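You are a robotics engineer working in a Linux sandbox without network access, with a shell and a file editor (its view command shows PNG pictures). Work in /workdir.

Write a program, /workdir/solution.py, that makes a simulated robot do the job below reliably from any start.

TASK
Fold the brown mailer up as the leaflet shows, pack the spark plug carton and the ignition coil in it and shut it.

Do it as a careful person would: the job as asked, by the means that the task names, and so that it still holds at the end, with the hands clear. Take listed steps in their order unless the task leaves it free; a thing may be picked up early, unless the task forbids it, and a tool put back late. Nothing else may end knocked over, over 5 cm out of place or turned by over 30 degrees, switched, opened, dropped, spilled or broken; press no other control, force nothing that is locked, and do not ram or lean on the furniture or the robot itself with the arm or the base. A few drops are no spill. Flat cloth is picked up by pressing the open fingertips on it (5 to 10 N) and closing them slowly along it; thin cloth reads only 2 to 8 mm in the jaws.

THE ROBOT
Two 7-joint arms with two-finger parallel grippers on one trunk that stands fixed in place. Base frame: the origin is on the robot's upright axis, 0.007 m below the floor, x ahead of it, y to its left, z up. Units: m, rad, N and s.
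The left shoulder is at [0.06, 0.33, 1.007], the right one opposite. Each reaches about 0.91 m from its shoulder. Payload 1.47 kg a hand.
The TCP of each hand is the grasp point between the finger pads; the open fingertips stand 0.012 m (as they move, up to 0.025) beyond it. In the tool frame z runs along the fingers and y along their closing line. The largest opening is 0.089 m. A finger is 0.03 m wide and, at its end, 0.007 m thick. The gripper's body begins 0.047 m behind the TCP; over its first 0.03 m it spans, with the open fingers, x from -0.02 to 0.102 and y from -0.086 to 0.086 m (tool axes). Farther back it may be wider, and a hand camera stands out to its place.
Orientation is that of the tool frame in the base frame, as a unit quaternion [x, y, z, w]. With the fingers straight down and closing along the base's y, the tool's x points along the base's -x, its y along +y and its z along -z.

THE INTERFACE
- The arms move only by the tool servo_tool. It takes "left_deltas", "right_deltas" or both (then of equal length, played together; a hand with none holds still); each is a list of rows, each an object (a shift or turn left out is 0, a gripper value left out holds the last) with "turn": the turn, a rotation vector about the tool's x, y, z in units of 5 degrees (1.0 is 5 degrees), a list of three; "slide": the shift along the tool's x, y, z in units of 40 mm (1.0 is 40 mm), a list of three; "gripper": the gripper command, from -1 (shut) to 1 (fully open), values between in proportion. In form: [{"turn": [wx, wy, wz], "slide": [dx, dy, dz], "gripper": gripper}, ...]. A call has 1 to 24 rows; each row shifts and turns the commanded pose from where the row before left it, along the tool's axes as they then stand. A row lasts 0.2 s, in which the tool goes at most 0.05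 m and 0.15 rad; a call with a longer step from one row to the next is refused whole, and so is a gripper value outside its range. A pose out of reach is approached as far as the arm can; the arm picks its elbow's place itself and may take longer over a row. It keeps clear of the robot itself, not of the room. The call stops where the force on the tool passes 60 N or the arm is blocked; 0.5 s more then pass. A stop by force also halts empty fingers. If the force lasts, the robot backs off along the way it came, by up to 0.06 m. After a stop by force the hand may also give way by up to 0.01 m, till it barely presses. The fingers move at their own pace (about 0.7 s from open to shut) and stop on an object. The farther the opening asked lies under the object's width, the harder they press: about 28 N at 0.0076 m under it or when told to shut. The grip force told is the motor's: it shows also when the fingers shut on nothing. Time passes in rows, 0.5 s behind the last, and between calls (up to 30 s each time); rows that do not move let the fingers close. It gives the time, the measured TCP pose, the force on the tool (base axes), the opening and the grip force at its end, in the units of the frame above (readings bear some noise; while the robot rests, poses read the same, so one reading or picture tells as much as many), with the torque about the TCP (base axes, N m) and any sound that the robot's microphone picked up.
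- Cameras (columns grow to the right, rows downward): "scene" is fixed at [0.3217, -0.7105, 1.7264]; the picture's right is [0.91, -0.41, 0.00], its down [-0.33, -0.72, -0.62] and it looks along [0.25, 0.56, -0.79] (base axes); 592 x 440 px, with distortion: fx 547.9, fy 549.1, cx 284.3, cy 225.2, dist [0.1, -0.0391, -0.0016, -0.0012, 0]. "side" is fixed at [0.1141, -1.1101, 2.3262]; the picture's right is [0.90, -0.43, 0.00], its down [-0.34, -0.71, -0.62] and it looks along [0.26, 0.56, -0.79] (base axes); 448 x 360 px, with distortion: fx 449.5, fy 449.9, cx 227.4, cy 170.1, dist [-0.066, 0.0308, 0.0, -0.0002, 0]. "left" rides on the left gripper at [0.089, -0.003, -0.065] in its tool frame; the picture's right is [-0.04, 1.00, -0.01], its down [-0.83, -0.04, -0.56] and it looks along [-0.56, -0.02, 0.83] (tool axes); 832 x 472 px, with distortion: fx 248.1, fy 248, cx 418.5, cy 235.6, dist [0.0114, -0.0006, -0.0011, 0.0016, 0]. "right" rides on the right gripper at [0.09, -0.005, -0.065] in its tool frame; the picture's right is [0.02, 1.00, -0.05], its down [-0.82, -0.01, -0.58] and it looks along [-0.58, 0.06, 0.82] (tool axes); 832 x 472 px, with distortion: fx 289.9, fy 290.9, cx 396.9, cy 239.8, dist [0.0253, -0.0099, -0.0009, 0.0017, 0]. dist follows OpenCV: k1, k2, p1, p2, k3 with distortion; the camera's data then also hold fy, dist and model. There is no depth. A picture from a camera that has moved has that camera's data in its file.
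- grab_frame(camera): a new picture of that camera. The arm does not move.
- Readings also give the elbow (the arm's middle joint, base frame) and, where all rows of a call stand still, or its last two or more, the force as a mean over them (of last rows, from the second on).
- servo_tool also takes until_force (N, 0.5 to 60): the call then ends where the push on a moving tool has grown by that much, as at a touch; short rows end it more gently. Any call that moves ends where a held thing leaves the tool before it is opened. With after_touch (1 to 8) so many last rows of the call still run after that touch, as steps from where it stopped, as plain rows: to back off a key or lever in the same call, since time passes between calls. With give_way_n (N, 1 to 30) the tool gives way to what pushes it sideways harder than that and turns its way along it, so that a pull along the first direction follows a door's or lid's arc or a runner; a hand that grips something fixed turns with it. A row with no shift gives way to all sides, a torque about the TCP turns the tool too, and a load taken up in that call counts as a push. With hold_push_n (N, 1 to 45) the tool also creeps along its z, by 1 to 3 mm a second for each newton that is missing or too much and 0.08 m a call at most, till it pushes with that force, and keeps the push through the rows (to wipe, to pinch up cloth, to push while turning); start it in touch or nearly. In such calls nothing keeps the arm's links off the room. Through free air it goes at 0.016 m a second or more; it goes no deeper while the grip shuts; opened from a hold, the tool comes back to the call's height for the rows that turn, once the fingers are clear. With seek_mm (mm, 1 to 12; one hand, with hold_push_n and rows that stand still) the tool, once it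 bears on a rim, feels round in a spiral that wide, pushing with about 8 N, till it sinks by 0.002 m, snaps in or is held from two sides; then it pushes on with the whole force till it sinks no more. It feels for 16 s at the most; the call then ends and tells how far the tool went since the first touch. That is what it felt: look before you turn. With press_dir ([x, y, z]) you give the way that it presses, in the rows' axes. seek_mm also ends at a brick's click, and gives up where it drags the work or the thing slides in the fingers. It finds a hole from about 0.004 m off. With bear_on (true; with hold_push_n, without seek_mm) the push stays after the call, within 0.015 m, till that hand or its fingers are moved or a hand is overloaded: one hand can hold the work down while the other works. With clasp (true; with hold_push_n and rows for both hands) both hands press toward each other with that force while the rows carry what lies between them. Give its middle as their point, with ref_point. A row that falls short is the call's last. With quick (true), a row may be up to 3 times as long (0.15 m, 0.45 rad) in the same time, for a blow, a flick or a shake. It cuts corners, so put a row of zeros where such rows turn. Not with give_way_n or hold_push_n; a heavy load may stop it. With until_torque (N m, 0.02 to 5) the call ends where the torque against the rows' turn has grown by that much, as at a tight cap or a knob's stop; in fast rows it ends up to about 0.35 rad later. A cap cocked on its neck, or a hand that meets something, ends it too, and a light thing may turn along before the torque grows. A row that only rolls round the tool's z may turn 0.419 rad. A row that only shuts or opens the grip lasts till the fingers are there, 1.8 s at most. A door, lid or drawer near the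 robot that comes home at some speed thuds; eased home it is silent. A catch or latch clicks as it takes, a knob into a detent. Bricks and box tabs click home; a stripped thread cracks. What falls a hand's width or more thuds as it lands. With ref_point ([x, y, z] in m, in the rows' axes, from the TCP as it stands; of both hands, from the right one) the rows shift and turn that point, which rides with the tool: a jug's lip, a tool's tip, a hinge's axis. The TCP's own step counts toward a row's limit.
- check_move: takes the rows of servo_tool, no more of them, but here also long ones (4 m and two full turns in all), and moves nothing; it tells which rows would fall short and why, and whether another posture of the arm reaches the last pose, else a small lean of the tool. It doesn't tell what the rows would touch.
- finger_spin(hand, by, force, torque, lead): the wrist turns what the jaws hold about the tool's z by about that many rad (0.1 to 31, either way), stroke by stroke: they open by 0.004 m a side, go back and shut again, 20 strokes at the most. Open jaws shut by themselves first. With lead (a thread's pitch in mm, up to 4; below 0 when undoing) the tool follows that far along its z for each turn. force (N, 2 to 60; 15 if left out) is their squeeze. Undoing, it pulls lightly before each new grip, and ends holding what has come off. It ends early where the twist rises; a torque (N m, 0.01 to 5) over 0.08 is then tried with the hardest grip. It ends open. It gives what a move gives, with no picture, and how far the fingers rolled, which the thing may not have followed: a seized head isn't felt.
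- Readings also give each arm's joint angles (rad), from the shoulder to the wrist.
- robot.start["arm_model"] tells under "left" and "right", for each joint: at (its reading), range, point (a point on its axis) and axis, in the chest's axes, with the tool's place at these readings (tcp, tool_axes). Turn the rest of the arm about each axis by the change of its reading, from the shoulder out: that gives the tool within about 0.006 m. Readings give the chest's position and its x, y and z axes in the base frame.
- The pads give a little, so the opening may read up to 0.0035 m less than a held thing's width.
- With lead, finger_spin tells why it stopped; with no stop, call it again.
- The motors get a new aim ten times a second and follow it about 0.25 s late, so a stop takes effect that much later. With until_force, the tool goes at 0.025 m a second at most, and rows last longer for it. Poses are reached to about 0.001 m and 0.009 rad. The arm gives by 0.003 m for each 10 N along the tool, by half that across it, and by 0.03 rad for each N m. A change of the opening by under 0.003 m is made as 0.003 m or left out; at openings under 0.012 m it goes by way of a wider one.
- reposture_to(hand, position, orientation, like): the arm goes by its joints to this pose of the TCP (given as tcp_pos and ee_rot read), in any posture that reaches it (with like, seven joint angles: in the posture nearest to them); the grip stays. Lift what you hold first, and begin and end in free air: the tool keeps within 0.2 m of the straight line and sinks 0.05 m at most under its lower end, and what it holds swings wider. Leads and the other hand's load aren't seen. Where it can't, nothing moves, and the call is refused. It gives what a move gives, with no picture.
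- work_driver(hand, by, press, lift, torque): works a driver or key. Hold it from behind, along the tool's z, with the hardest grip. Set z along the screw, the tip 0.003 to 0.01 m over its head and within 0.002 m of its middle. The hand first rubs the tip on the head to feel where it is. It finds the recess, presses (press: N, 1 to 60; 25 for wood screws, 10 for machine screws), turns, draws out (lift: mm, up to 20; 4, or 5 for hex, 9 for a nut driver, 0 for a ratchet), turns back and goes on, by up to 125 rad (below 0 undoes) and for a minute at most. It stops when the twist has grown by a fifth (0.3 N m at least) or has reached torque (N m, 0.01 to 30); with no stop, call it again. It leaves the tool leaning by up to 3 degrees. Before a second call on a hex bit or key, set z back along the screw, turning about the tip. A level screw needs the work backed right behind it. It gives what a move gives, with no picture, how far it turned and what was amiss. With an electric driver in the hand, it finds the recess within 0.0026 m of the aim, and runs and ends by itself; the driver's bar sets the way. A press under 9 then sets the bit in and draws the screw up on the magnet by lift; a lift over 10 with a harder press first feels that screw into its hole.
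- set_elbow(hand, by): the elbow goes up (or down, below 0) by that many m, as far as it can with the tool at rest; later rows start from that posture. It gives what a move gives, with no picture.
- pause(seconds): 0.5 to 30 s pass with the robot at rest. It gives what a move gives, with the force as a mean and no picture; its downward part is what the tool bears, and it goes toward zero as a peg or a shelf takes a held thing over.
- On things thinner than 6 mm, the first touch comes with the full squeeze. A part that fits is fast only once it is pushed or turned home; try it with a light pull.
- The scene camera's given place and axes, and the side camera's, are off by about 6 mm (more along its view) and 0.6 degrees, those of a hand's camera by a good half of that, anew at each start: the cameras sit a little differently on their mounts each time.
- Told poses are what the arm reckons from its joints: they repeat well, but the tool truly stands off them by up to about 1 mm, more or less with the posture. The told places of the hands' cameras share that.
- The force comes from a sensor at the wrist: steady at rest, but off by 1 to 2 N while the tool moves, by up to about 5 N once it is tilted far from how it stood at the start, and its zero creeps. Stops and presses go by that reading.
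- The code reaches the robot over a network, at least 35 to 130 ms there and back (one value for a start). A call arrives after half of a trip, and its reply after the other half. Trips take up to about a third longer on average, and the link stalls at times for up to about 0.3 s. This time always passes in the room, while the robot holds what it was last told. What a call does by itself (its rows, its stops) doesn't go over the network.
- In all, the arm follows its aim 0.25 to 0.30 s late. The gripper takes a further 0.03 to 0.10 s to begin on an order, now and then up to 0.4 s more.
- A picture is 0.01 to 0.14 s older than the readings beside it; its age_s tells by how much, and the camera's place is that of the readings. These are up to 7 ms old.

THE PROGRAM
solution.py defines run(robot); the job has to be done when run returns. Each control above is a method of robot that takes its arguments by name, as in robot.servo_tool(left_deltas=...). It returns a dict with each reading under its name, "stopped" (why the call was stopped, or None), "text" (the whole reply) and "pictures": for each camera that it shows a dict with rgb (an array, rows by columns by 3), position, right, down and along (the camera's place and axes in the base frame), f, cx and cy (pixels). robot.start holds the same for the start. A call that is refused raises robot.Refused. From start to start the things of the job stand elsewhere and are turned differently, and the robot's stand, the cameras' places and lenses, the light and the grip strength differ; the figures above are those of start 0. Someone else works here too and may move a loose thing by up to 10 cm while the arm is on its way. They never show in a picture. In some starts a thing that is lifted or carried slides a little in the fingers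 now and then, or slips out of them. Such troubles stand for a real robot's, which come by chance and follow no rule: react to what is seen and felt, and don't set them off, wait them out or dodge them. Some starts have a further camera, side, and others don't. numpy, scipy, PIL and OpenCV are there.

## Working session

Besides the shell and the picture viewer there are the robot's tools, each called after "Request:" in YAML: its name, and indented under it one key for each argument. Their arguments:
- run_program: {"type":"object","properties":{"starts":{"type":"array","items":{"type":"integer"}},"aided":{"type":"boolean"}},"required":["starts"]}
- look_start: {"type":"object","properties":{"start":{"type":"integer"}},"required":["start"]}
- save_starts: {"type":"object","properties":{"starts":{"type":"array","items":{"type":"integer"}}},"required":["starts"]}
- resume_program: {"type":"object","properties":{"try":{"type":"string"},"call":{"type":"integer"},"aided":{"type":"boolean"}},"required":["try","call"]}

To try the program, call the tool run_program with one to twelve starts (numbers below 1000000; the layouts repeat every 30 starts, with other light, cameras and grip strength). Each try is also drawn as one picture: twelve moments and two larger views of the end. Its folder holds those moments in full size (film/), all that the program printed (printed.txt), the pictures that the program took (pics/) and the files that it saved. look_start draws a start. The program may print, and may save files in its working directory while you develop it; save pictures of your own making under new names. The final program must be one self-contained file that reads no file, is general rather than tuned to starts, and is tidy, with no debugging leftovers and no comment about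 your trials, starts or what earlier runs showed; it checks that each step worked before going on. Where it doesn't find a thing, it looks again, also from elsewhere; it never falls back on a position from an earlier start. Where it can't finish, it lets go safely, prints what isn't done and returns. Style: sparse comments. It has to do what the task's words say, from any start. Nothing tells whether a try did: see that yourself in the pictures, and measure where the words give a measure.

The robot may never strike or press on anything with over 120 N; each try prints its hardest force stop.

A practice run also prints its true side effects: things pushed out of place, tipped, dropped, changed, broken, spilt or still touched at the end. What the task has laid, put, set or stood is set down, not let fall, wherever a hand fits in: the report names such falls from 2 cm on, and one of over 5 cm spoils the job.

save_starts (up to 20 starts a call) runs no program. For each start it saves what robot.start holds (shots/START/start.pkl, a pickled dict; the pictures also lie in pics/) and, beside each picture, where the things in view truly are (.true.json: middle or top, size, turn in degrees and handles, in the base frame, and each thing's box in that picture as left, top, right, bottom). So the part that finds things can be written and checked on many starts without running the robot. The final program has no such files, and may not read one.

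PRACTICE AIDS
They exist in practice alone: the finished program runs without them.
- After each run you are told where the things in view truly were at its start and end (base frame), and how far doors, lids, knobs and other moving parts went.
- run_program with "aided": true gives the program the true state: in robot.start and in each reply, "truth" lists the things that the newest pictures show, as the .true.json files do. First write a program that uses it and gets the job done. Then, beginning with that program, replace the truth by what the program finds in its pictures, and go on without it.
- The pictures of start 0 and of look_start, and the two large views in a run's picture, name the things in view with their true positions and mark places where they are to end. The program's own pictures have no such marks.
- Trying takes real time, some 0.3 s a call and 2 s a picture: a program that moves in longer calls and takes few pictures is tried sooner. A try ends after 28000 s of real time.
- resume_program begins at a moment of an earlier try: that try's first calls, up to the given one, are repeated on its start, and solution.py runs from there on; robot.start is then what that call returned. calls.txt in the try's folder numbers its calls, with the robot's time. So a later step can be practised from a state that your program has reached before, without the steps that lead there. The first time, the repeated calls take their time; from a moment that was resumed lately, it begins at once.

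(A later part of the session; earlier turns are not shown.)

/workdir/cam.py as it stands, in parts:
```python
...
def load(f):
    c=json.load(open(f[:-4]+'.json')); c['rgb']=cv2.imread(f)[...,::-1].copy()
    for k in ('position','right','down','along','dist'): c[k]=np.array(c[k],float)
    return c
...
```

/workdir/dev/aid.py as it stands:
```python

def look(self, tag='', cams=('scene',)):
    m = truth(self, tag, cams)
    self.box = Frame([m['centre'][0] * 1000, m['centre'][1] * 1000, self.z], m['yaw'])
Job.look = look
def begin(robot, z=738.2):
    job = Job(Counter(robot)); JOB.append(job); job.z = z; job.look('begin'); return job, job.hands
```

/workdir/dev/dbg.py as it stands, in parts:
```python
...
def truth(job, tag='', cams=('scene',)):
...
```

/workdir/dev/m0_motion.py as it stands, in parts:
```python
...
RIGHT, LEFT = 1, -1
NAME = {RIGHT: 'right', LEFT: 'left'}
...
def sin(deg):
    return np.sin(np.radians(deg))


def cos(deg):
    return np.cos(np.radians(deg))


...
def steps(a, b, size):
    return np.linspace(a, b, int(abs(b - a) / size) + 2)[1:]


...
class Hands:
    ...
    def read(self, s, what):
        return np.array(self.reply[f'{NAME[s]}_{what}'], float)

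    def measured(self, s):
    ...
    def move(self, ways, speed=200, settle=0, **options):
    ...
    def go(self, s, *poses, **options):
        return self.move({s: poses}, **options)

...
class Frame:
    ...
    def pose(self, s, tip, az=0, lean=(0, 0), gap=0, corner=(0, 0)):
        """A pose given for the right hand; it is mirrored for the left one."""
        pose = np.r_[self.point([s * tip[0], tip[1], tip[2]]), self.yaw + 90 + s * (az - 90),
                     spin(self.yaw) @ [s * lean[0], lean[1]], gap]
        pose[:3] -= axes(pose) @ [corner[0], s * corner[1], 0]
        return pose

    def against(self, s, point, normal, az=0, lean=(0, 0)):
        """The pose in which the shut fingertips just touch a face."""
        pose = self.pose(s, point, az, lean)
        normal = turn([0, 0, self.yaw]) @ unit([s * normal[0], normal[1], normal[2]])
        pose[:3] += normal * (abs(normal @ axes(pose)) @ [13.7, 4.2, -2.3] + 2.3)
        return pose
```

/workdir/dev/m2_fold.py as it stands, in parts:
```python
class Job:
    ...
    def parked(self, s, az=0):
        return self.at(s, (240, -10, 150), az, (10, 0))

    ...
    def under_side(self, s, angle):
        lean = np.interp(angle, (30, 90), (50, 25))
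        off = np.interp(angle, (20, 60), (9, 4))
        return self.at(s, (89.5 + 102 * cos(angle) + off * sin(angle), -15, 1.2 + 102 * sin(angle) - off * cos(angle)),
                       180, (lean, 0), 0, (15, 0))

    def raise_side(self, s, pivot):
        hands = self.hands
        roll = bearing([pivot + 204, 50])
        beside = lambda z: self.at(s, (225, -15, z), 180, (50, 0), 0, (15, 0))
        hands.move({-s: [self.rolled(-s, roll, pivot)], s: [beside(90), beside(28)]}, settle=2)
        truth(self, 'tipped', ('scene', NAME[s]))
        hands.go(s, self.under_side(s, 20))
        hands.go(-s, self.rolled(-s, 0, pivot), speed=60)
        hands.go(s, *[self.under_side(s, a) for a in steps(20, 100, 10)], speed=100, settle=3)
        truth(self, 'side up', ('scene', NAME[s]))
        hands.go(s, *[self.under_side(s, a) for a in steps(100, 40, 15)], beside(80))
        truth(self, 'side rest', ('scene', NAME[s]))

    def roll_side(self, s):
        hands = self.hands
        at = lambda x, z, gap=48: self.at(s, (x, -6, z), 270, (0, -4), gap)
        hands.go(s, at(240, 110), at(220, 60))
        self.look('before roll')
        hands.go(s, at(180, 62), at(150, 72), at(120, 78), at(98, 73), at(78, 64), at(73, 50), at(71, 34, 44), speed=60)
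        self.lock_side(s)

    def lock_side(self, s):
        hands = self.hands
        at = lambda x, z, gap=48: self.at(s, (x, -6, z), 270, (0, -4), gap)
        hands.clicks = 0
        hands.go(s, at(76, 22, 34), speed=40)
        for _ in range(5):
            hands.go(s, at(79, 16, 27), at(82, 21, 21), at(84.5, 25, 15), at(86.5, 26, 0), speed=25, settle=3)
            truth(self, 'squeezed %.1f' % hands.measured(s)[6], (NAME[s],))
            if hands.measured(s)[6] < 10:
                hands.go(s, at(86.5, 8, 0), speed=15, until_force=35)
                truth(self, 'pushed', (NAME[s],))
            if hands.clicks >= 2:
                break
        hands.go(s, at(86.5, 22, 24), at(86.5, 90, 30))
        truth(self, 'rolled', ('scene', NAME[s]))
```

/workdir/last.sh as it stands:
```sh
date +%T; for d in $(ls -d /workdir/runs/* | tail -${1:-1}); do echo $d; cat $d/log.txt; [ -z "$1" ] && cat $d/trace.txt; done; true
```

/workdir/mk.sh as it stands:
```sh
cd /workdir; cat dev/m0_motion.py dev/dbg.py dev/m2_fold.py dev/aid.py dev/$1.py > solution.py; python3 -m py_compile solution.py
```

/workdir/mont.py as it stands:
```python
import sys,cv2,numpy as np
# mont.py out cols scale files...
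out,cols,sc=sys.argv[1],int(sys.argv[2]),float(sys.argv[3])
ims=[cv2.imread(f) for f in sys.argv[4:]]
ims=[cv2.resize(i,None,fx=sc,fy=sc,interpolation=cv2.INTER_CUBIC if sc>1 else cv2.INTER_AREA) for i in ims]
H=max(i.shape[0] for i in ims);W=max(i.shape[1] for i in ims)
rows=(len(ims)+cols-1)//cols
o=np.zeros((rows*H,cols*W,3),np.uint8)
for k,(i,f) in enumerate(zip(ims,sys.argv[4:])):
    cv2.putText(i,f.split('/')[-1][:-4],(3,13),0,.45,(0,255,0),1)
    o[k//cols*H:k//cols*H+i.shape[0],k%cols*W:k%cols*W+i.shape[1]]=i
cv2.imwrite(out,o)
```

```bash
cd /workdir && for f in x_walls x_back x_ears x_side x_click; do echo "## $f"; cat dev/$f.py; done; ls runs/023_start7 runs/023_start7/pics; cat runs/023_start7/log.txt; ls start0/pics
```

```text
## x_walls
def run(robot):
    job, h = begin(robot); b = job.box
    P = lambda s, y, z: job.at(s, (175, y, z), 90, corner=(-15, 0))
    for s in NAME: h.reposture(s, job.at(s, (175, -20, 230), 90))
    h.move({s: [P(s, 62, 100), P(s, 62, 12)] for s in NAME})
    z = {}
    for s in NAME:
        h.go(s, P(s, 62, -8), speed=10, until_force=3); z[s] = b.local(h.measured(s)[:3])[2] - .5
    log(z)
    h.move({s: [P(s, 53, z[s])] for s in NAME})
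    W = {s: [] for s in NAME}
    for f in (.25, .5, .75, 1):
        job.box = Frame(b.origin + f * np.array([-62, 8, 0]), -100 + 7 * f)
        for s in NAME: W[s].append(P(s, 53, z[s]))
    h.move(W, speed=25, until_force=15)
    h.move({s: [h.raised(s, 60), job.parked(s, 0 if s < 0 else 90)] for s in NAME})
    job.look('pushed')
    job.crease_back(RIGHT)
    job.fold_front(RIGHT)
    job.raise_back(RIGHT)
    job.fold_back(RIGHT)
    job.let_go(LEFT); job.look('end', ('left', 'right', 'scene'))
## x_back
def run(robot):
    job, h = begin(robot)
    job.raise_back(RIGHT)
    job.fold_back(RIGHT)
    h.go(RIGHT, job.parked(RIGHT, 90)); job.look('end', ('left', 'right', 'scene'))
## x_ears
def run(robot):
    job, h = begin(robot)
    job.let_go(LEFT)
    for s in (RIGHT, LEFT):
        h.move({s: [job.parked(s, 180)], -s: [job.parked(-s)]})
        job.hold_flap(-s); job.look('held')
        job.fold_ear(s, 1); job.fold_ear(s, -1)
        job.let_go(-s); h.go(s, job.parked(s, 180))
    h.move({s: [job.parked(s)] for s in NAME})
    job.look('end', ('left', 'right', 'scene'))
## x_side
def run(robot):
    job, h = begin(robot)
    job.let_go(LEFT); h.go(RIGHT, job.parked(RIGHT, 180))
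    s = LEFT
    h.move({s: [job.parked(s, 180)], -s: [job.parked(-s)]})
    job.hold_flap(-s); job.look('held')
    job.fold_ear(s, 1); job.fold_ear(s, -1)
    h.go(s, job.at(s, (200, 0, 150), 180, (48, -14)), job.at(s, (200, 130, 170), 180, (48, -14)), job.on_back(s, 70), job.on_back(s, 85))
    h.go(s, job.on_back(s, 100), speed=50, settle=3); truth(job, 'nudged')
    h.go(s, job.on_back(s, 80), job.at(s, (220, 110, 170), 180, (48, -14)), job.parked(s, 180)); truth(job, 'nudge rest', ('scene', 'left'))
    job.let_go(-s); job.look('free')
    job.pinch_front(-s); job.look('pinched')
    job.raise_side(s, 204)
    job.roll_side(s)
## x_click
def run(robot):
    job, h = begin(robot); s = LEFT
    h.pose[s][3] = -178; h.pose[s][3] = h.measured(s)[3]; h.pose[RIGHT][6] = 0
    def off(s):
        h.go(s, job.at(s, (200, -10, 130), 260), job.parked(s, 180))
        h.go(-s, job.at(-s, (45, -56, 28), 0, (8, 0), 40), job.at(-s, (45, -56, 90), 0, (8, 0), 40), job.parked(-s))
    job.lock_side(s); off(s)
    s = RIGHT
    h.move({s: [job.parked(s, 180)], -s: [job.parked(-s)]})
    job.look('free', ('left',))
    job.pinch_front(-s); job.look('pinched')
    job.raise_side(s, 90)
    job.roll_side(s); off(s)
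    h.go(s, job.parked(s))
    job.look('free', ('left', 'right', 'scene'))
runs/023_start7:
calls.txt
film
film.png
log.txt
pics
printed.txt
solution.py
trace.txt

runs/023_start7/pics:
178_scene.json
178_scene.png
181_left.json
181_left.png
183_left.json
183_left.png
185_left.json
185_left.png
191_left.json
191_left.png
192_right.json
192_right.png
197_scene.json
197_scene.png
199_scene.json
199_scene.png
200_right.json
200_right.png
204_scene.json
204_scene.png
205_right.json
205_right.png
207_scene.json
207_scene.png
208_right.json
208_right.png
210_scene.json
210_scene.png
213_right.json
213_right.png
217_right.json
217_right.png
219_scene.json
219_scene.png
220_right.json
220_right.png
225_left.json
225_left.png
226_right.json
226_right.png
227_scene.json
227_scene.png
begin call 1 t 248.1 [0.547, -0.021, 0.74] -88.0 0 bw=85 fw=90 lbe=90 lfe=90 liw=108 low=90 lwt=71 rbe=80 rfe=82 row=1 rwt=1
touch call 4 t 251.4 [0.547, -0.022, 0.739] -88.0 0 bw=85 fw=90 l=2 lbe=90 lfe=90 liw=107 low=90 lwt=71 rbe=80 rfe=82 row=1
seated call 6 t 253.1 [0.547, -0.022, 0.739] -88.0 0 bw=85 fw=90 l=2 lbe=90 lfe=90 liw=107 low=90 lwt=72 rbe=80 rfe=82 row=1
clock: 253.1
left_tcp_pos: [0.5365, 0.0644, 0.8206]
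left_ee_rot: [-0.017, 0.999, -0.002, 0.038]
left_wrist_force: [-3.1, 2.0, 22.1]
left_mean force: [-2.45, 1.16, 15.93]
left_still pressing with: 20
left_wrist_torque: [0.05, 0.29, -0.04]
left_width: 0.0
left_grip_force: 22.2
left_joint angles: [0.387, 0.401, 0.14, 1.984, -0.14, 0.696, -2.491]
left_elbow: [0.2069, 0.262, 1.256]
right_tcp_pos: [0.4925, -0.0719, 0.7912]
right_ee_rot: [0.717, -0.694, -0.051, -0.049]
right_wrist_force: [0.5, -1.3, -1.0]
right_mean force: [0.49, -1.14, -0.48]
right_wrist_torque: [0.12, 0.0, 0.02]
right_width: 0.0024
right_grip_force: 24.4
right_joint angles: [0.026, 0.391, 0.478, 2.169, -0.093, 0.564, 2.082]
right_elbow: [0.2139, -0.3022, 1.26]
left joints allow a turn about the tool's z of: [1.047, -6.283]
chest position: [-0.0005, -0.0002, 1.007]
chest axes: [[1.0, 0.0, 0.0004], [0.0, 1.0, 0.0], [-0.0004, 0.0, 1.0]]
off call 8 t 254.5 [0.547, -0.021, 0.74] -88.0 0 bw=85 fw=90 l=2 liw=107 low=90 lwt=71 rbe=80 rfe=82 row=1 rwt=1 tf=1
free call 14 t 267.5 [0.547, -0.022, 0.739] -88.0 0 lbe=83 lfe=85 liw=63 low=51 lwt=48 rbe=80 rfe=82 riw=1 row=1 rwt=1
pinch 2.4
pinched call 18 t 278.6 [0.548, -0.021, 0.739] -88.0 0 bw=84 fw=90 l=2 lbe=82 lfe=87 liw=63 low=50 lwt=48 rbe=80 rfe=82
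tipped call 21 t 281.3 [0.549, -0.019, 0.754] -88.0 10 bw=84 fw=90 l=2 lbe=82 lfe=87 liw=63 low=50 lwt=48 rfe=82 riw=1 rwt=1
side up call 26 t 286.5 [0.549, -0.02, 0.74] -88.0 0 fw=90 lbe=81 lfe=87 liw=63 low=50 lwt=48 rbe=90 rfe=90 riw=8 row=90 rwt=9
side rest call 29 t 288.7 [0.549, -0.02, 0.74] -88.0 0 bw=83 fw=90 l=2 lbe=81 lfe=87 liw=63 low=50 lwt=48 rfe=86 riw=1 rwt=1
before roll call 31 t 292.8 [0.549, -0.021, 0.74] -88.0 0 bw=83 fw=90 l=2 lbe=81 lfe=87 liw=63 low=50 lwt=48 rfe=86 riw=1 row=44 rwt=1
squeezed 8.0 call 34 t 300.5 [0.55, -0.023, 0.744] -88.0 2 fw=91 lbe=82 lfe=88 liw=63 low=49 lwt=48 rbe=90 rfe=90 riw=108 row=90 rwt=72
  ! 305.9 ['heard: click, click']
seated call 38 t 305.9 [0.548, -0.02, 0.739] -88.0 0 fw=90 lbe=84 lfe=87 liw=63 low=49 lwt=48 rbe=90 rfe=90 riw=93 row=90 rwt=87
rolled call 41 t 307.4 [0.548, -0.02, 0.739] -88.0 0 fw=90 l=2 lbe=84 lfe=87 liw=63 low=49 lwt=48 riw=93 row=90 rwt=86 tf=1
free call 48 t 321.3 [0.548, -0.02, 0.739] -88.0 0 bw=87 fw=91 l=2 lbe=85 lfe=87 liw=63 low=49 lwt=48 rfe=90 riw=93 row=90 rwt=86 tf=1
000_left.json
000_left.png
000_right.json
000_right.png
000_scene.json
000_scene.png
000_side.json
000_side.png
```

View /workdir/start0/pics/000_scene.png

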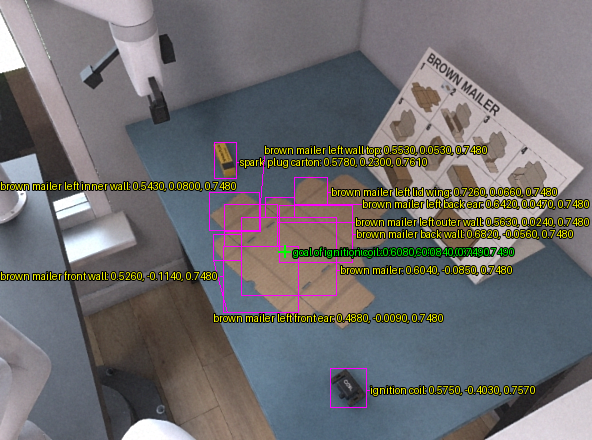

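```bash
cd /workdir && python3 mont.py /tmp/m.png 2 1.0 runs/023_start7/pics/213_right.png runs/023_start7/pics/217_right.png runs/023_start7/pics/181_left.png runs/023_start7/pics/225_left.png; cat runs/024_start7/log.txt | cut -c1-200; cat runs/023_start7/trace.txt | sed -n 22,34p
```

```text
begin call 1 t 238.1 [0.547, -0.022, 0.739] -88.0 0 bw=83 fw=90 l=2 lbe=90 lfe=90 liw=39 low=90 lwt=81 rbe=80 rfe=82 row=1
squeezed 8.0 call 4 t 241.7 [0.547, -0.021, 0.742] -88.0 2 bw=85 fw=92 lbe=90 lfe=90 liw=109 low=90 lwt=71 rbe=80 rfe=82 row=1 rwt=1
pushed call 6 t 243.8 [0.547, -0.023, 0.739] -89.0 0 bw=85 fw=90 lbe=90 lfe=90 liw=109 low=90 lwt=71 rbe=80 rfe=82 row=1 rwt=1
squeezed 8.0 call 8 t 246.5 [0.548, -0.021, 0.744] -88.0 2 bw=85 fw=92 lbe=90 lfe=90 liw=109 low=90 lwt=71 rbe=80 rfe=82 row=1 rwt=1
pushed call 10 t 248.7 [0.548, -0.024, 0.741] -89.0 1 bw=85 fw=92 lbe=90 lfe=90 liw=109 low=90 lwt=71 rbe=80 rfe=82 row=1 rwt=1
squeezed 8.0 call 12 t 251.4 [0.548, -0.02, 0.744] -88.0 2 bw=85 fw=92 lbe=90 lfe=90 liw=109 low=90 lwt=71 rbe=80 rfe=82 row=1 rwt=1
pushed call 14 t 253.5 [0.548, -0.023, 0.741] -89.0 1 bw=85 fw=92 lbe=90 lfe=90 liw=109 low=90 lwt=71 rbe=80 rfe=82 row=1 rwt=1
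squeezed 8.0 call 16 t 256.2 [0.548, -0.02, 0.744] -88.0 2 bw=84 fw=92 lbe=90 lfe=90 liw=109 low=90 lwt=71 rbe=80 rfe=82 row=1 rwt=1
pushed call 18 t 258.3 [0.548, -0.024, 0.74] -89.0 1 bw=84 fw=92 lbe=90 lfe=90 liw=109 low=90 lwt=72 rbe=80 rfe=82 row=1 rwt=1
squeezed 8.0 call 20 t 261.1 [0.548, -0.021, 0.743] -88.0 2 bw=84 fw=92 lbe=90 lfe=90 liw=109 low=90 lwt=71 rbe=80 rfe=82 row=1 rwt=1
pushed call 22 t 263.2 [0.548, -0.024, 0.74] -89.0 1 bw=84 fw=92 lbe=90 lfe=90 liw=109 low=90 lwt=71 rbe=80 rfe=82 row=1 rwt=1
rolled call 25 t 264.7 [0.547, -0.021, 0.739] -88.0 0 fw=90 l=2 lbe=82 lfe=87 liw=65 low=51 lwt=47 rbe=80 rfe=82 row=1 rwt=1
free call 30 t 277.6 [0.547, -0.022, 0.739] -88.0 0 lbe=81 lfe=85 liw=65 low=50 lwt=47 rbe=80 rfe=82 riw=1 row=1 rwt=1
pinch 2.4
pinched call 32 t 281.8 [0.548, -0.021, 0.74] -88.0 0 bw=82 fw=89 l=2 lbe=80 lfe=86 liw=65 low=50 lwt=47 rbe=80 rfe=82
tipped call 35 t 284.5 [0.55, -0.019, 0.754] -88.0 9 bw=82 fw=90 l=2 lbe=80 lfe=87 liw=65 low=50 lwt=47 rfe=82 riw=1 rwt=1
side up call 40 t 290.5 [0.549, -0.02, 0.739] -88.0 0 fw=90 lbe=80 lfe=87 liw=65 low=50 lwt=47 rbe=90 rfe=90 riw=8 row=90 rwt=9
side rest call 43 t 293.6 [0.549, -0.021, 0.739] -88.0 0 bw=82 fw=90 l=2 lbe=80 lfe=87 liw=65 low=50 lwt=47 rfe=86 riw=1 rwt=1
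before roll call 45 t 298.4 [0.549, -0.021, 0.739] -88.0 0 bw=82 fw=90 lbe=80 lfe=87 liw=65 low=50 lwt=47 rfe=86 riw=1 row=44 rwt=1
squeezed 8.0 call 49 t 306.7 [0.55, -0.022, 0.745] -88.0 3 fw=92 lbe=81 lfe=88 liw=65 low=49 lwt=47 rbe=90 rfe=90 riw=109 row=90 rwt=71
pushed call 51 t 308.8 [0.549, -0.019, 0.739] -87.0 0 fw=90 lbe=81 lfe=87 liw=65 low=49 lwt=47 rbe=90 rfe=90 riw=109 row=90 rwt=71
squeezed 8.0 call 53 t 311.5 [0.551, -0.022, 0.745] -88.0 3 fw=92 lbe=81 lfe=88 liw=65 low=49 lwt=47 rbe=90 rfe=90 riw=113 row=90 rwt=67
pushed call 55 t 313.6 [0.55, -0.02, 0.739] -88.0 0 fw=89 lbe=81 lfe=86 liw=65 low=49 lwt=47 rbe=90 rfe=90 riw=109 row=90 rwt=72
squeezed 7.7 call 57 t 316.4 [0.55, -0.022, 0.744] -88.0 2 fw=92 lbe=81 lfe=88 liw=65 low=49 lwt=47 rbe=90 rfe=90 riw=115 row=90 rwt=65
pushed call 59 t 318.5 [0.549, -0.02, 0.739] -88.0 0 fw=90 lbe=81 lfe=87 liw=65 low=49 lwt=47 rbe=90 rfe=90 riw=114 row=90 rwt=66
squeezed 7.7 call 61 t 321.2 [0.549, -0.021, 0.743] -88.0 2 fw=92 lbe=81 lfe=88 liw=65 low=49 lwt=47 rbe=90 rfe=90 riw=116 row=90 rwt=64
pushed call 63 t 323.4 [0.549, -0.02, 0.739] -88.0 0 fw=90 lbe=81 lfe=86 liw=65 low=49 lwt=47 rbe=90 rfe=90 riw=115 row=90 rwt=65
squeezed 7.7 call 65 t 326.1 [0.55, -0.022, 0.744] -88.0 2 fw=92 lbe=81 lfe=88 liw=65 low=49 lwt=47 rbe=90 rfe=90 riw=117 row=90 rwt=63
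pushed call 67 t 328.2 [0.549, -0.02, 0.739] -88.0 0 fw=90 lbe=81 lfe=86 liw=65 low=49 lwt=47 rbe=90 rfe=90 riw=116 row=90 rwt=64
rolled call 70 t 329.8 [0.549, -0.021, 0.74] -88.0 0 fw=90 lbe=81 lfe=86 liw=65 low=49 lwt=47 rbe=82 rfe=87 riw=69 row=51 rwt=40
free call 77 t 343.4 [0.549, -0.021, 0.739] -88.0 0 lbe=81 lfe=85 liw=65 low=49 lwt=47 rbe=81 rfe=85 riw=69 row=51 rwt=40 tf=1
304.3 r tip 85.8 -5.3 59.1 | err -0.7 0.7 9.1 0 -0 -1 | F 0.6 0.2 -0.3 | w 0.0 | q -0.2 0.5 0.7 2.0 -0.4 0.7 -2.4 | el -0.33 STOP
305.9 r tip 84.8 -6.1 57.6 | err -1.0 -0.8 -1.5 0 -0 -0 | F 1.9 -2.0 22.2 | w 0.0 | q -0.2 0.5 0.7 2.0 -0.4 0.7 -2.4 | el -0.33 
307.4 r tip 87.4 -9.5 129.1 | err 2.9 -3.7 -6.9 0 1 0 | F 0.5 0.2 -0.2 | w 0.0 | q -0.3 0.3 0.7 2.0 -0.3 0.9 -2.5 | el -0.33 
309.2 r tip 241.1 -10.0 150.1 | err 1.1 -0.0 0.1 0 -0 0 | F 1.0 -0.2 -0.3 | w 0.0 | q -0.9 0.2 1.0 2.1 -0.0 0.9 -3.1 | el -0.38 
314.6 r tip 239.8 -9.4 150.4 | err -0.2 0.6 0.4 0 -0 0 | F 0.5 0.1 -0.4 | w 0.0 | q -0.5 0.2 0.6 2.1 0.1 0.9 -0.1 | el -0.35 
317.8 r tip 240.6 -9.8 150.0 | err 0.6 0.2 -0.0 -0 -0 0 | F 0.7 0.2 -0.4 | w 0.0 | q -0.4 0.1 0.4 2.1 0.1 0.9 1.5 | el -0.34 
321.3 l tip -240.3 -9.9 149.5 | err -0.3 0.1 -0.5 0 0 1 | F 0.4 -0.5 -0.1 | w 0.0 | q 0.2 0.1 -0.0 2.1 0.2 0.9 1.6 | el 0.32 
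```

View /tmp/m.png

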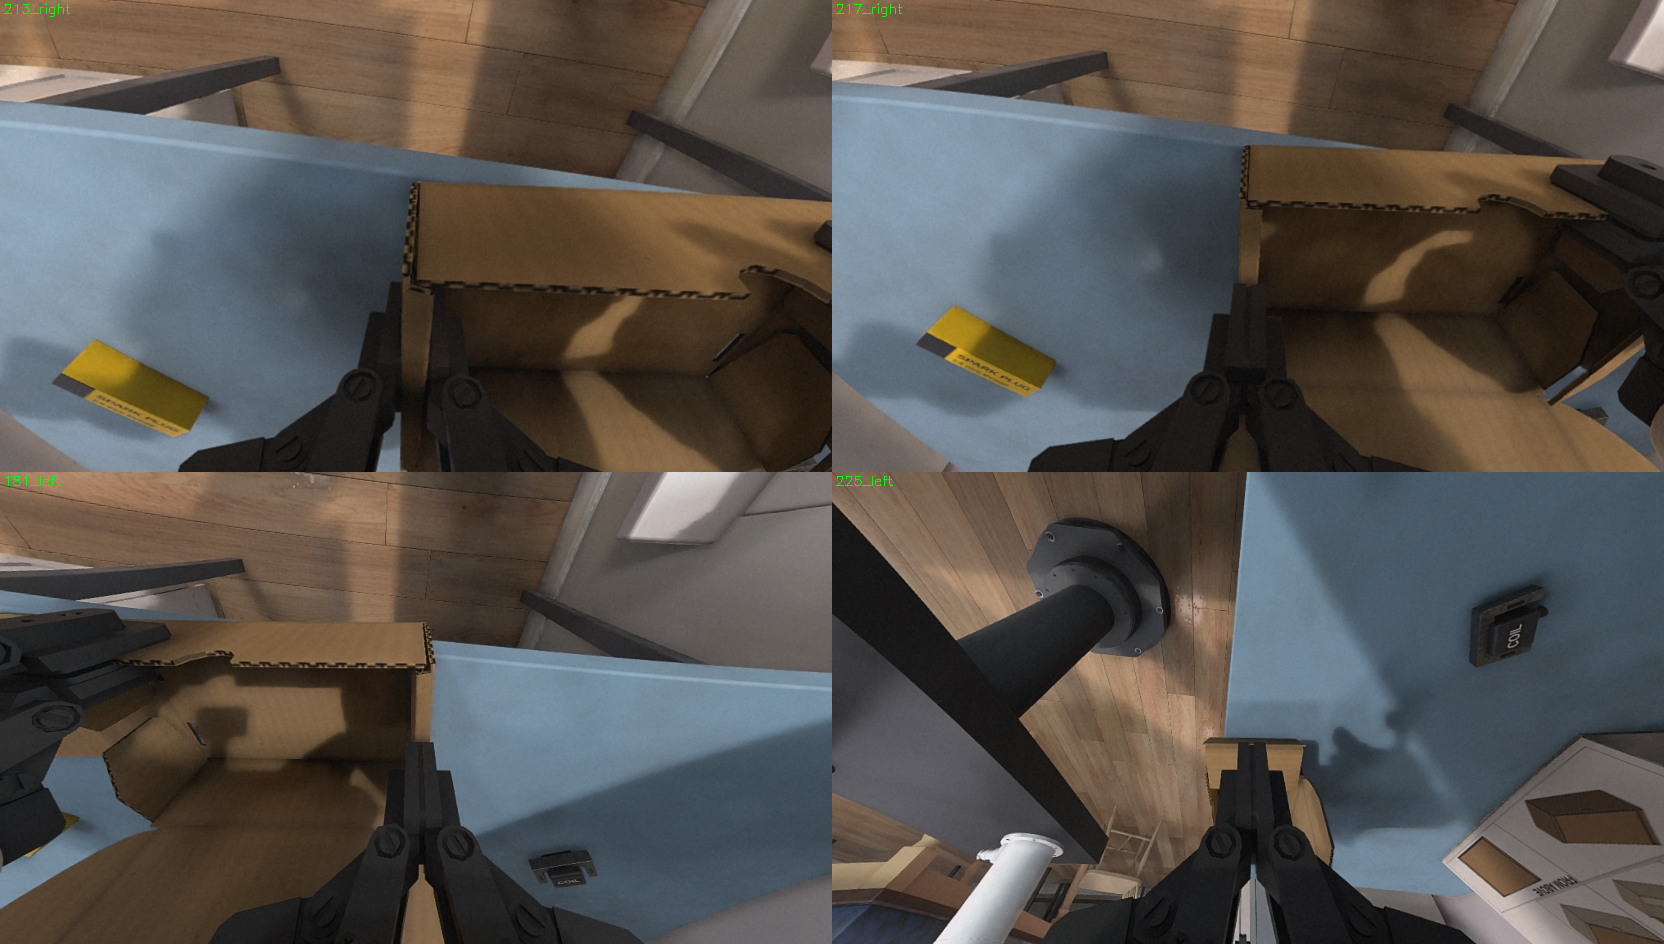

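```bash
cd /workdir && python3 - <<'E'
import re
s=open('dev/m2_fold.py').read()
i=s.index('    def lock_side')
s=s[:i]+'''    def lock_side(self, s):
        hands = self.hands
        at = lambda x, z, gap=48: self.at(s, (x, -6, z), 270, (0, -4), gap)
        hands.clicks = 0
        for depth in (8, 8, 10, 12):
            hands.go(s, at(76, 22, 34), speed=40)
            hands.go(s, at(79, 16, 27), at(82, 21, 21), at(84.5, 25, 15), at(86.5, 26, 0), speed=25, settle=3)
            truth(self, 'squeezed %.1f' % hands.measured(s)[6], (NAME[s],))
            hands.go(s, at(86.5, 21, 0), at(86.5, 21, 0), at(86.5, 21.5, 13), at(86.5, 22, 13), at(86.5, 62, 13), at(86.5, 66, 13),
                     at(84.5, 62, 0), at(84.5, 57, 0), at(84.5, 57 - depth, 0), speed=240, settle=3)
            truth(self, 'pressed %.1f' % hands.read(s, 'wrist_force')[2], (NAME[s],))
            if hands.clicks >= 2:
                break
            hands.go(s, at(84.5, 66, 0), at(80, 66, 36), at(76, 50, 36))
        hands.go(s, at(86.5, 90, 0))
        truth(self, 'rolled', ('scene', NAME[s]))
'''
open('dev/m2_fold.py','w').write(s)
E
sh mk.sh x_click
```

```text
(no output)
```

Request:
resume_program:
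  try: "021_start7"
  call: 132
  aided: true

```text
start 7: the program ran to its end; ended at 341 s after 68 calls; force stops 0; side effects: none; picture: runs/025_start7/film.png
truly, at the start (base frame, m): brown mailer middle [0.593, -0.028, 0.739], turned -100.0 degrees; spark plug carton middle [0.674, -0.309, 0.752], turned 40.0 degrees; brown mailer inside top [0.597, -0.029, 0.741], turned -100.0 degrees; ignition coil middle [0.748, 0.234, 0.75], turned 121.0 degrees; brown mailer left front ear middle [0.531, 0.095, 0.739], turned to -0.0 degrees (shut 90.0, open 0.0); brown mailer right front ear middle [0.494, -0.124, 0.739], turned to -0.0 degrees (shut 90.0, open 0.0); brown mailer front wall middle [0.511, -0.014, 0.739], turned to -0.0 degrees (shut 90.0, open 0.0); brown mailer right inner wall middle [0.564, -0.202, 0.739], turned to 0.0 degrees (shut 90.0, open 0.0); brown mailer right wall top middle [0.569, -0.173, 0.739], turned to 0.0 degrees (shut 90.0, open 0.0); brown mailer right outer wall middle [0.574, -0.144, 0.739], turned to -0.0 degrees (shut 90.0, open 0.0); brown mailer left outer wall middle [0.613, 0.087, 0.739], turned to -0.0 degrees (shut 90.0, open 0.0); brown mailer left wall top middle [0.618, 0.117, 0.739], turned to 0.0 degrees (shut 90.0, open 0.0); brown mailer left inner wall middle [0.623, 0.146, 0.739], turned to 0.0 degrees (shut 90.0, open 0.0); brown mailer right back ear middle [0.656, -0.152, 0.739], turned to 0.0 degrees (shut 90.0, open 0.0)
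truly, at the end (base frame, m): brown mailer middle [0.548, -0.015, 0.739], turned -87.0 degrees; spark plug carton middle [0.674, -0.309, 0.752], turned 40.0 degrees; ignition coil middle [0.748, 0.234, 0.75], turned 121.0 degrees; brown mailer left lid wing middle [0.602, 0.088, 0.85], turned to 0.1 degrees (shut 90.0, open 0.0); brown mailer right lid wing middle [0.614, -0.111, 0.85], turned to 0.0 degrees (shut 90.0, open 0.0); brown mailer left inner wall middle [0.541, 0.107, 0.788], turned to 57.3 degrees (shut 90.0, open 0.0); brown mailer left wall top middle [0.54, 0.124, 0.766], turned to 49.8 degrees (shut 90.0, open 0.0); brown mailer right wall top middle [0.553, -0.102, 0.794], turned to 85.4 degrees (shut 90.0, open 0.0); brown mailer left outer wall middle [0.542, 0.099, 0.751], turned to 25.9 degrees (shut 90.0, open 0.0); brown mailer right outer wall middle [0.553, -0.104, 0.767], turned to 89.5 degrees (shut 90.0, open 0.0); brown mailer left front ear middle [0.511, 0.073, 0.765], turned to 83.3 degrees (shut 90.0, open 0.0); brown mailer left back ear middle [0.576, 0.079, 0.766], turned to 78.3 degrees (shut 90.0, open 0.0); brown mailer right inner wall middle [0.552, -0.098, 0.768], turned to 93.9 degrees (shut 90.0, open 0.0); brown mailer tuck flap middle [0.61, -0.011, 0.927], turned to 0.7 degrees (shut 90.0, open 0.0); brown mailer lid middle [0.608, -0.011, 0.849], turned to 1.4 degrees (shut 90.0, open 0.0); brown mailer front wall middle [0.492, -0.018, 0.766], turned to 89.7 degrees (shut 90.0, open 0.0)
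truly, parts that move: brown mailer left front ear turns from 90 (shut) to 0 (open) degrees: -0 at the start, -0 to 113.4 on the way, 83.3 at the end; brown mailer right front ear turns from 90 (shut) to 0 (open) degrees: -0 at the start, -0 to 90 on the way, 89.5 at the end; brown mailer front wall turns from 90 (shut) to 0 (open) degrees: -0 at the start, -0 to 92.2 on the way, 89.7 at the end; brown mailer right inner wall turns from 90 (shut) to 0 (open) degrees: 0 at the start, 0 to 107.7 on the way, 93.9 at the end; brown mailer right wall top turns from 90 (shut) to 0 (open) degrees: 0 at the start, 0 to 93.8 on the way, 85.4 at the end; brown mailer right outer wall turns from 90 (shut) to 0 (open) degrees: -0 at the start, -0 to 90.5 on the way, 89.5 at the end; brown mailer left outer wall turns from 90 (shut) to 0 (open) degrees: -0 at the start, -0 to 90.4 on the way, 25.9 at the end; brown mailer left wall top turns from 90 (shut) to 0 (open) degrees: 0 at the start, 0 to 94.8 on the way, 49.8 at the end
```

```bash
cd /workdir && sh last.sh 1 | cut -c1-180
```

```text
07:08:00
/workdir/runs/025_start7
begin call 1 t 240.7 [0.547, -0.022, 0.739] -88.0 0 bw=85 fw=90 l=2 lbe=90 lfe=90 liw=67 low=90 lwt=95 rbe=80 rfe=82 row=1
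squeezed 8.0 call 4 t 244.6 [0.548, -0.021, 0.743] -88.0 2 bw=85 fw=92 lbe=90 lfe=90 liw=109 low=90 lwt=71 rbe=80 rfe=82 row=1 rwt=1
pressed 13.7 call 6 t 247.7 [0.548, -0.022, 0.739] -88.0 0 bw=85 fw=90 l=2 lbe=91 lfe=87 liw=67 low=60 lwt=50 rbe=80 rfe=82 row=1
  ! 252.9 ['stopped in row 7 (left hand): the held thing left the tool; the commanded pose is now the measured one']
squeezed 33.2 call 11 t 254.1 [0.545, -0.016, 0.739] -87.0 0 bw=84 fw=90 l=2 lbe=114 lfe=87 liw=68 low=51 lwt=51 rbe=80 rfe=82 row=1
pressed 0.1 call 13 t 257.2 [0.545, -0.017, 0.739] -87.0 0 bw=82 fw=90 l=2 lbe=80 lfe=87 liw=58 low=48 lwt=50 rbe=80 rfe=82 row=1
squeezed 33.2 call 17 t 263.3 [0.545, -0.016, 0.739] -87.0 0 bw=83 fw=90 l=2 lbe=80 lfe=85 liw=67 low=31 lwt=56 rbe=80 rfe=82 row=1
pressed 0.2 call 19 t 266.4 [0.545, -0.017, 0.739] -87.0 0 bw=84 fw=90 l=2 lbe=79 lfe=86 liw=58 low=39 lwt=50 rbe=80 rfe=82 row=1
  ! 271.7 ['stopped in row 7 (left hand): the held thing left the tool; the commanded pose is now the measured one']
squeezed 26.0 call 24 t 273.0 [0.546, -0.017, 0.74] -87.0 0 bw=83 fw=90 l=2 lbe=78 lfe=82 liw=59 low=20 lwt=50 rbe=80 rfe=82
pressed 0.0 call 26 t 276.1 [0.546, -0.017, 0.74] -87.0 0 bw=83 fw=90 l=2 lbe=78 lfe=82 liw=58 low=22 lwt=50 rbe=80 rfe=82
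rolled call 30 t 278.6 [0.546, -0.017, 0.74] -87.0 0 fw=90 l=2 lbe=78 lfe=82 liw=57 low=23 lwt=50 rbe=80 rfe=82 rwt=1
free call 35 t 291.5 [0.546, -0.017, 0.739] -87.0 0 lbe=78 lfe=81 liw=57 low=27 lwt=50 rbe=80 rfe=82 riw=1 rwt=1
pinch 2.4
pinched call 37 t 295.8 [0.547, -0.016, 0.739] -87.0 0 bw=83 fw=90 l=2 lbe=78 lfe=84 liw=57 low=27 lwt=50 rbe=80 rfe=82
tipped call 40 t 298.5 [0.548, -0.014, 0.754] -87.0 10 bw=83 fw=90 l=2 lbe=78 lfe=83 liw=57 low=27 lwt=50 rfe=82 riw=1 rwt=1
side up call 45 t 305.3 [0.548, -0.015, 0.739] -87.0 0 bw=82 fw=90 lbe=78 lfe=83 liw=57 low=25 lwt=50 rbe=90 rfe=90 riw=7 row=90 rwt=8
side rest call 48 t 307.8 [0.548, -0.016, 0.739] -87.0 0 bw=82 fw=90 l=2 lbe=78 lfe=83 liw=57 low=25 lwt=50 rfe=86 riw=1 rwt=1
before roll call 50 t 311.8 [0.548, -0.015, 0.739] -87.0 0 bw=82 fw=90 l=2 lbe=78 lfe=83 liw=57 low=25 lwt=50 rfe=86 riw=1 row=45 rwt=1
  ! 317.4 ['stopped in row 2 (right hand): the held thing left the tool; the commanded pose is now the measured one']
squeezed 8.0 call 55 t 320.9 [0.549, -0.016, 0.744] -87.0 1 bw=85 fw=90 lbe=78 lfe=83 liw=57 low=25 rbe=90 rfe=90 riw=108 row=90 rwt=72
  ! 324.1 ['heard: click, click']
pressed 15.2 call 57 t 324.1 [0.549, -0.014, 0.739] -87.0 0 fw=90 lbe=78 lfe=83 liw=57 low=26 lwt=50 rbe=90 rfe=90 riw=94 row=90 rwt=86
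  ! 325.2 ['stopped in row 2 (right hand): the held thing left the tool; the commanded pose is now the measured one']
rolled call 61 t 326.1 [0.548, -0.015, 0.74] -87.0 0 fw=90 l=1 lbe=78 lfe=83 liw=57 low=26 lwt=50 rfe=90 riw=94 row=90 rwt=85
free call 68 t 340.3 [0.548, -0.015, 0.739] -87.0 0 bw=87 fw=90 l=1 lbe=78 lfe=83 liw=57 low=26 lwt=50 rfe=90 riw=94 row=90 rwt=85 tf=1
```

```bash
cd /workdir
cut -c1-150 runs/021_start7/log.txt; grep -n "" runs/021_start7/calls.txt | sed -n '112,122p' | cut -c1-120; python3 - <<'E'
import pickle
s=pickle.load(open('/workdir/shots/7/start.pkl','rb'))
print(s.keys())
E
```

```text
begin call 1 t 157.2 [0.547, -0.02, 0.739] -88.0 0 lbe=-24 lfe=-13 rbe=81 rfe=82 riw=1 rwt=1
held call 9 t 173.9 [0.547, -0.021, 0.739] -88.0 0 bw=81 fw=79 l=2 lfe=-13 rbe=81 rfe=82
ear over call 13 t 187.0 [0.547, -0.021, 0.739] -88.0 0 bw=83 l=2 lbe=139 lfe=-13 rbe=81 rfe=82
ear rest call 16 t 190.0 [0.547, -0.021, 0.739] -88.0 0 l=2 lbe=80 lfe=-13 rbe=81 rfe=82
ear over call 20 t 201.2 [0.547, -0.021, 0.739] -88.0 0 fw=82 lbe=80 lfe=141 rbe=81 rfe=82
ear rest call 23 t 203.1 [0.547, -0.021, 0.739] -88.0 0 lbe=80 lfe=81 rbe=81 rfe=82
nudged call 26 t 208.9 [0.547, -0.021, 0.739] -88.0 0 bw=92 fw=80 l=8 lbe=80 rbe=81 rfe=82 tf=1
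nudge rest call 29 t 212.1 [0.547, -0.021, 0.739] -88.0 0 bw=92 fw=80 l=3 lfe=81 rbe=81 rfe=82
  ! 213.4 ['stopped in row 2 (right hand): the held thing left the tool; the commanded pose is now the measured one']
free call 32 t 214.6 [0.547, -0.021, 0.739] -88.0 0 bw=92 fw=80 l=3 rbe=81 rfe=82 tf=1
pinch 2.4
pinched call 34 t 218.5 [0.547, -0.021, 0.739] -88.0 0 bw=89 fw=90 l=2 lbe=80 lfe=81 rbe=80 rfe=82
tipped call 37 t 221.2 [0.547, -0.022, 0.759] -88.0 9 bw=89 fw=84 l=2 lfe=81 rbe=80 rfe=82 row=4 rwt=2
side up call 42 t 226.3 [0.547, -0.022, 0.739] -88.0 0 fw=90 l=2 lbe=90 lfe=90 liw=8 low=90 lwt=9 rbe=80 rfe=82 row=1 rwt=1
side rest call 45 t 228.5 [0.547, -0.021, 0.739] -88.0 0 bw=84 fw=90 l=2 lfe=86 liw=1 lwt=1 rbe=80 rfe=82 riw=1 row=1 rwt=1
before roll call 47 t 232.7 [0.547, -0.021, 0.739] -88.0 0 bw=83 fw=90 l=2 lfe=86 liw=1 low=43 lwt=1 rbe=80 rfe=82 row=1 rwt=1
over call 50 t 236.2 [0.548, -0.023, 0.739] -88.0 0 bw=82 fw=90 l=2 lbe=90 lfe=90 liw=12 low=90 lwt=60 rbe=80 rfe=82 row=1
down call 53 t 238.1 [0.547, -0.022, 0.739] -88.0 0 bw=83 fw=90 l=2 lbe=90 lfe=90 liw=39 low=90 lwt=82 rbe=80 rfe=82 row=1
near call 56 t 240.7 [0.547, -0.022, 0.739] -88.0 0 bw=85 fw=90 l=2 lbe=90 lfe=90 liw=67 low=90 lwt=95 rbe=80 rfe=82 row=1
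squeezed call 59 t 242.8 [0.547, -0.022, 0.739] -88.0 0 bw=85 fw=90 lbe=89 lfe=90 liw=87 low=89 lwt=82 rbe=80 rfe=82 row=1 rwt=1
rolled call 62 t 244.8 [0.547, -0.022, 0.739] -88.0 0 fw=90 l=2 lbe=82 lfe=87 liw=44 low=50 lwt=49 rbe=80 rfe=82 row=1 rwt=1
112:112 218.6 s grab_frame
113:113 221.2 s servo_tool
114:114 221.3 s grab_frame
115:115 221.4 s grab_frame
116:116 222.3 s servo_tool
117:117 223.3 s servo_tool
118:118 226.3 s servo_tool
119:119 226.4 s grab_frame
120:120 226.5 s grab_frame
121:121 228.5 s servo_tool
122:122 228.6 s grab_frame
dict_keys(['stopped', 'text', 'clock', 'left_tcp_pos', 'left_ee_rot', 'left_wrist_force', 'left_wrist_torque', 'left_width', 'left_grip_force', 'left_joint angles', 'left_elbow', 'right_tcp_pos', 'right_ee_rot', 'right_wrist_force', 'right_wrist_torque', 'right_width', 'right_grip_force', 'right_joint angles', 'right_elbow', 'chest position', 'chest axes', 'pictures', 'arm_model'])
```

```bash
cd /workdir && cp dev/m2_fold.py dev/old_m2_onehand.py && python3 - <<'E'
s=open('dev/m2_fold.py').read()
i=s.index('    def roll_side')
s=s[:i]+'''    def inner_wall(self, angle, radius):
        """A point on the inner wall's face, and its normal, when it is bent over by this angle."""
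        top = min(.75 * angle, 90)
        normal = np.array([cos(angle), 0, sin(angle)])
        hinge = np.array([89.5 - 6 * sin(top), 0, 55.6 + 6 * cos(top)])
        return hinge + radius * np.array([-sin(angle), 0, cos(angle)]) + 1.2 * normal, normal

    def over_side(self, s, angle):
        point, normal = self.inner_wall(angle, np.interp(angle, (40, 105), (27, 13)))
        return self.box.against(s, point - [0, 12, 0], normal, 180, (np.interp(angle, (20, 80), (35, 60)), 0))

    def from_inside(self, s, x, z):
        return self.at(-s, (-x, 0, z), 0, (28, 0), 0, (-15, 0))

    def down_side(self, s, angle):
        return self.from_inside(s, *self.inner_wall(angle, 33)[0][::2])

    def roll_side(self, s):
        hands = self.hands
        hands.go(s, *[self.over_side(s, a) for a in steps(20, 108, 10)], speed=80, settle=2)
        truth(self, 'over', ('scene', NAME[s]))
        front = lambda z: self.at(-s, (45, -56.2, z), 0, (8, 0), 30)
        hands.go(-s, front(28), front(28), front(80), self.from_inside(s, 20, 95), self.from_inside(s, 50, 70), self.down_side(s, 112), settle=2)
        truth(self, 'taken', ('scene', NAME[s], NAME[-s]))
        beside = lambda x, z, side: self.at(s, (x, -4, z), 180, (55, 0), 0, (15 * side, 0))
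        hands.go(s, beside(85, 62, -1), beside(112, 58, -1), beside(97, 46, 1), beside(91, 44, 1), speed=100, settle=2)
        truth(self, 'backed', ('scene', NAME[s]))
        hands.go(-s, *[self.down_side(s, a) for a in steps(112, 160, 10)], speed=40, settle=2)
        truth(self, 'near', ('scene', NAME[s], NAME[-s]))
        hands.clicks = 0
        hands.go(-s, self.from_inside(s, 76, 22), self.from_inside(s, 84, 27), self.from_inside(s, 92, 29), until_force=22)
        truth(self, 'home', ('scene', NAME[s], NAME[-s]))
        hands.go(-s, self.from_inside(s, 83.5, 26), speed=30, settle=3)
        truth(self, 'eased', (NAME[s], NAME[-s]))
        hands.go(-s, self.from_inside(s, 83.5, 8), until_force=10)
        truth(self, 'pinned', (NAME[s], NAME[-s]))
        hands.go(s, beside(96, 46, 1), beside(112, 58, -1), beside(95, 64, -1), beside(83.5, 64, -1), settle=2)
        truth(self, 'above', (NAME[s], NAME[-s]))
        hands.go(s, beside(83.5, 44, -1), until_force=25)
        truth(self, 'pressed', ('scene', NAME[s], NAME[-s]))
        hands.move({s: [beside(84, 70, -1), self.parked(s, 180)], -s: [self.from_inside(s, 70, 25), self.from_inside(s, 60, 110), self.parked(-s)]})
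        truth(self, 'locked', ('scene', NAME[s]))
'''
s=s.replace('''        hands.go(s, *[self.under_side(s, a) for a in steps(100, 40, 15)], beside(80))
        truth(self, 'side rest', ('scene', NAME[s]))
''','')
open('dev/m2_fold.py','w').write(s)
E
cat > dev/x_click.py <<'E'
def run(robot):
    job, h = begin(robot); s = LEFT
    h.pose[RIGHT][6] = 0
    job.roll_side(s)
E
sh mk.sh x_click
```

```text
(no output)
```

Request:
resume_program:
  try: "021_start7"
  call: 118
  aided: true

```text
start 7: the program ran to its end; ended at 252 s after 35 calls; force stops 0; side effects: none; picture: runs/026_start7/film.png
truly, at the start (base frame, m): brown mailer middle [0.593, -0.028, 0.739], turned -100.0 degrees; spark plug carton middle [0.674, -0.309, 0.752], turned 40.0 degrees; brown mailer inside top [0.597, -0.029, 0.741], turned -100.0 degrees; ignition coil middle [0.748, 0.234, 0.75], turned 121.0 degrees; brown mailer left front ear middle [0.531, 0.095, 0.739], turned to -0.0 degrees (shut 90.0, open 0.0); brown mailer right front ear middle [0.494, -0.124, 0.739], turned to -0.0 degrees (shut 90.0, open 0.0); brown mailer front wall middle [0.511, -0.014, 0.739], turned to -0.0 degrees (shut 90.0, open 0.0); brown mailer right inner wall middle [0.564, -0.202, 0.739], turned to 0.0 degrees (shut 90.0, open 0.0); brown mailer right wall top middle [0.569, -0.173, 0.739], turned to 0.0 degrees (shut 90.0, open 0.0); brown mailer right outer wall middle [0.574, -0.144, 0.739], turned to -0.0 degrees (shut 90.0, open 0.0); brown mailer left outer wall middle [0.613, 0.087, 0.739], turned to -0.0 degrees (shut 90.0, open 0.0); brown mailer left wall top middle [0.618, 0.117, 0.739], turned to 0.0 degrees (shut 90.0, open 0.0); brown mailer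 left inner wall middle [0.623, 0.146, 0.739], turned to 0.0 degrees (shut 90.0, open 0.0); brown mailer right back ear middle [0.656, -0.152, 0.739], turned to 0.0 degrees (shut 90.0, open 0.0)
truly, at the end (base frame, m): brown mailer middle [0.548, -0.016, 0.74], turned -87.0 degrees; spark plug carton middle [0.674, -0.309, 0.752], turned 40.0 degrees; ignition coil middle [0.748, 0.234, 0.75], turned 121.0 degrees; brown mailer left lid wing middle [0.6, 0.087, 0.85], turned to 0.1 degrees (shut 90.0, open 0.0); brown mailer right lid wing middle [0.612, -0.112, 0.851], turned to 0.0 degrees (shut 90.0, open 0.0); brown mailer right inner wall middle [0.558, -0.192, 0.74], turned to 1.0 degrees (shut 90.0, open 0.0); brown mailer left wall top middle [0.543, 0.071, 0.794], turned to 95.7 degrees (shut 90.0, open 0.0); brown mailer right wall top middle [0.557, -0.163, 0.739], turned to 0.9 degrees (shut 90.0, open 0.0); brown mailer left outer wall middle [0.542, 0.074, 0.767], turned to 89.5 degrees (shut 90.0, open 0.0); brown mailer left inner wall middle [0.543, 0.068, 0.767], turned to 84.6 degrees (shut 90.0, open 0.0); brown mailer left front ear middle [0.511, 0.069, 0.766], turned to 89.5 degrees (shut 90.0, open 0.0); brown mailer left back ear middle [0.575, 0.073, 0.766], turned to 89.5 degrees (shut 90.0, open 0.0); brown mailer right front ear middle [0.521, -0.108, 0.766], turned to 81.6 degrees (shut 90.0, open 0.0); brown mailer right outer wall middle [0.555, -0.133, 0.74], turned to -0.2 degrees (shut 90.0, open 0.0); brown mailer right back ear middle [0.586, -0.104, 0.766], turned to 80.4 degrees (shut 90.0, open 0.0); brown mailer tuck flap middle [0.605, -0.012, 0.928], turned to 0.7 degrees (shut 90.0, open 0.0)
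truly, parts that move: brown mailer left front ear turns from 90 (shut) to 0 (open) degrees: -0 at the start, -12.7 to 141.6 on the way, 89.5 at the end; brown mailer right front ear turns from 90 (shut) to 0 (open) degrees: -0 at the start, -0 to 81.8 on the way, 81.6 at the end; brown mailer front wall turns from 90 (shut) to 0 (open) degrees: -0 at the start, -0 to 90.2 on the way, 89.1 at the end; brown mailer right inner wall turns from 90 (shut) to 0 (open) degrees: 0 at the start, 0 to 1.2 on the way, 1 at the end; brown mailer right wall top turns from 90 (shut) to 0 (open) degrees: 0 at the start, -0.2 to 1.5 on the way, 0.9 at the end; brown mailer right outer wall turns from 90 (shut) to 0 (open) degrees: -0 at the start, -0.2 to 3.8 on the way, -0.2 at the end; brown mailer left outer wall turns from 90 (shut) to 0 (open) degrees: -0 at the start, -0 to 90.4 on the way, 89.5 at the end; brown mailer left wall top turns from 90 (shut) to 0 (open) degrees: 0 at the start, -0.2 to 100.5 on the way, 95.7 at the end
```

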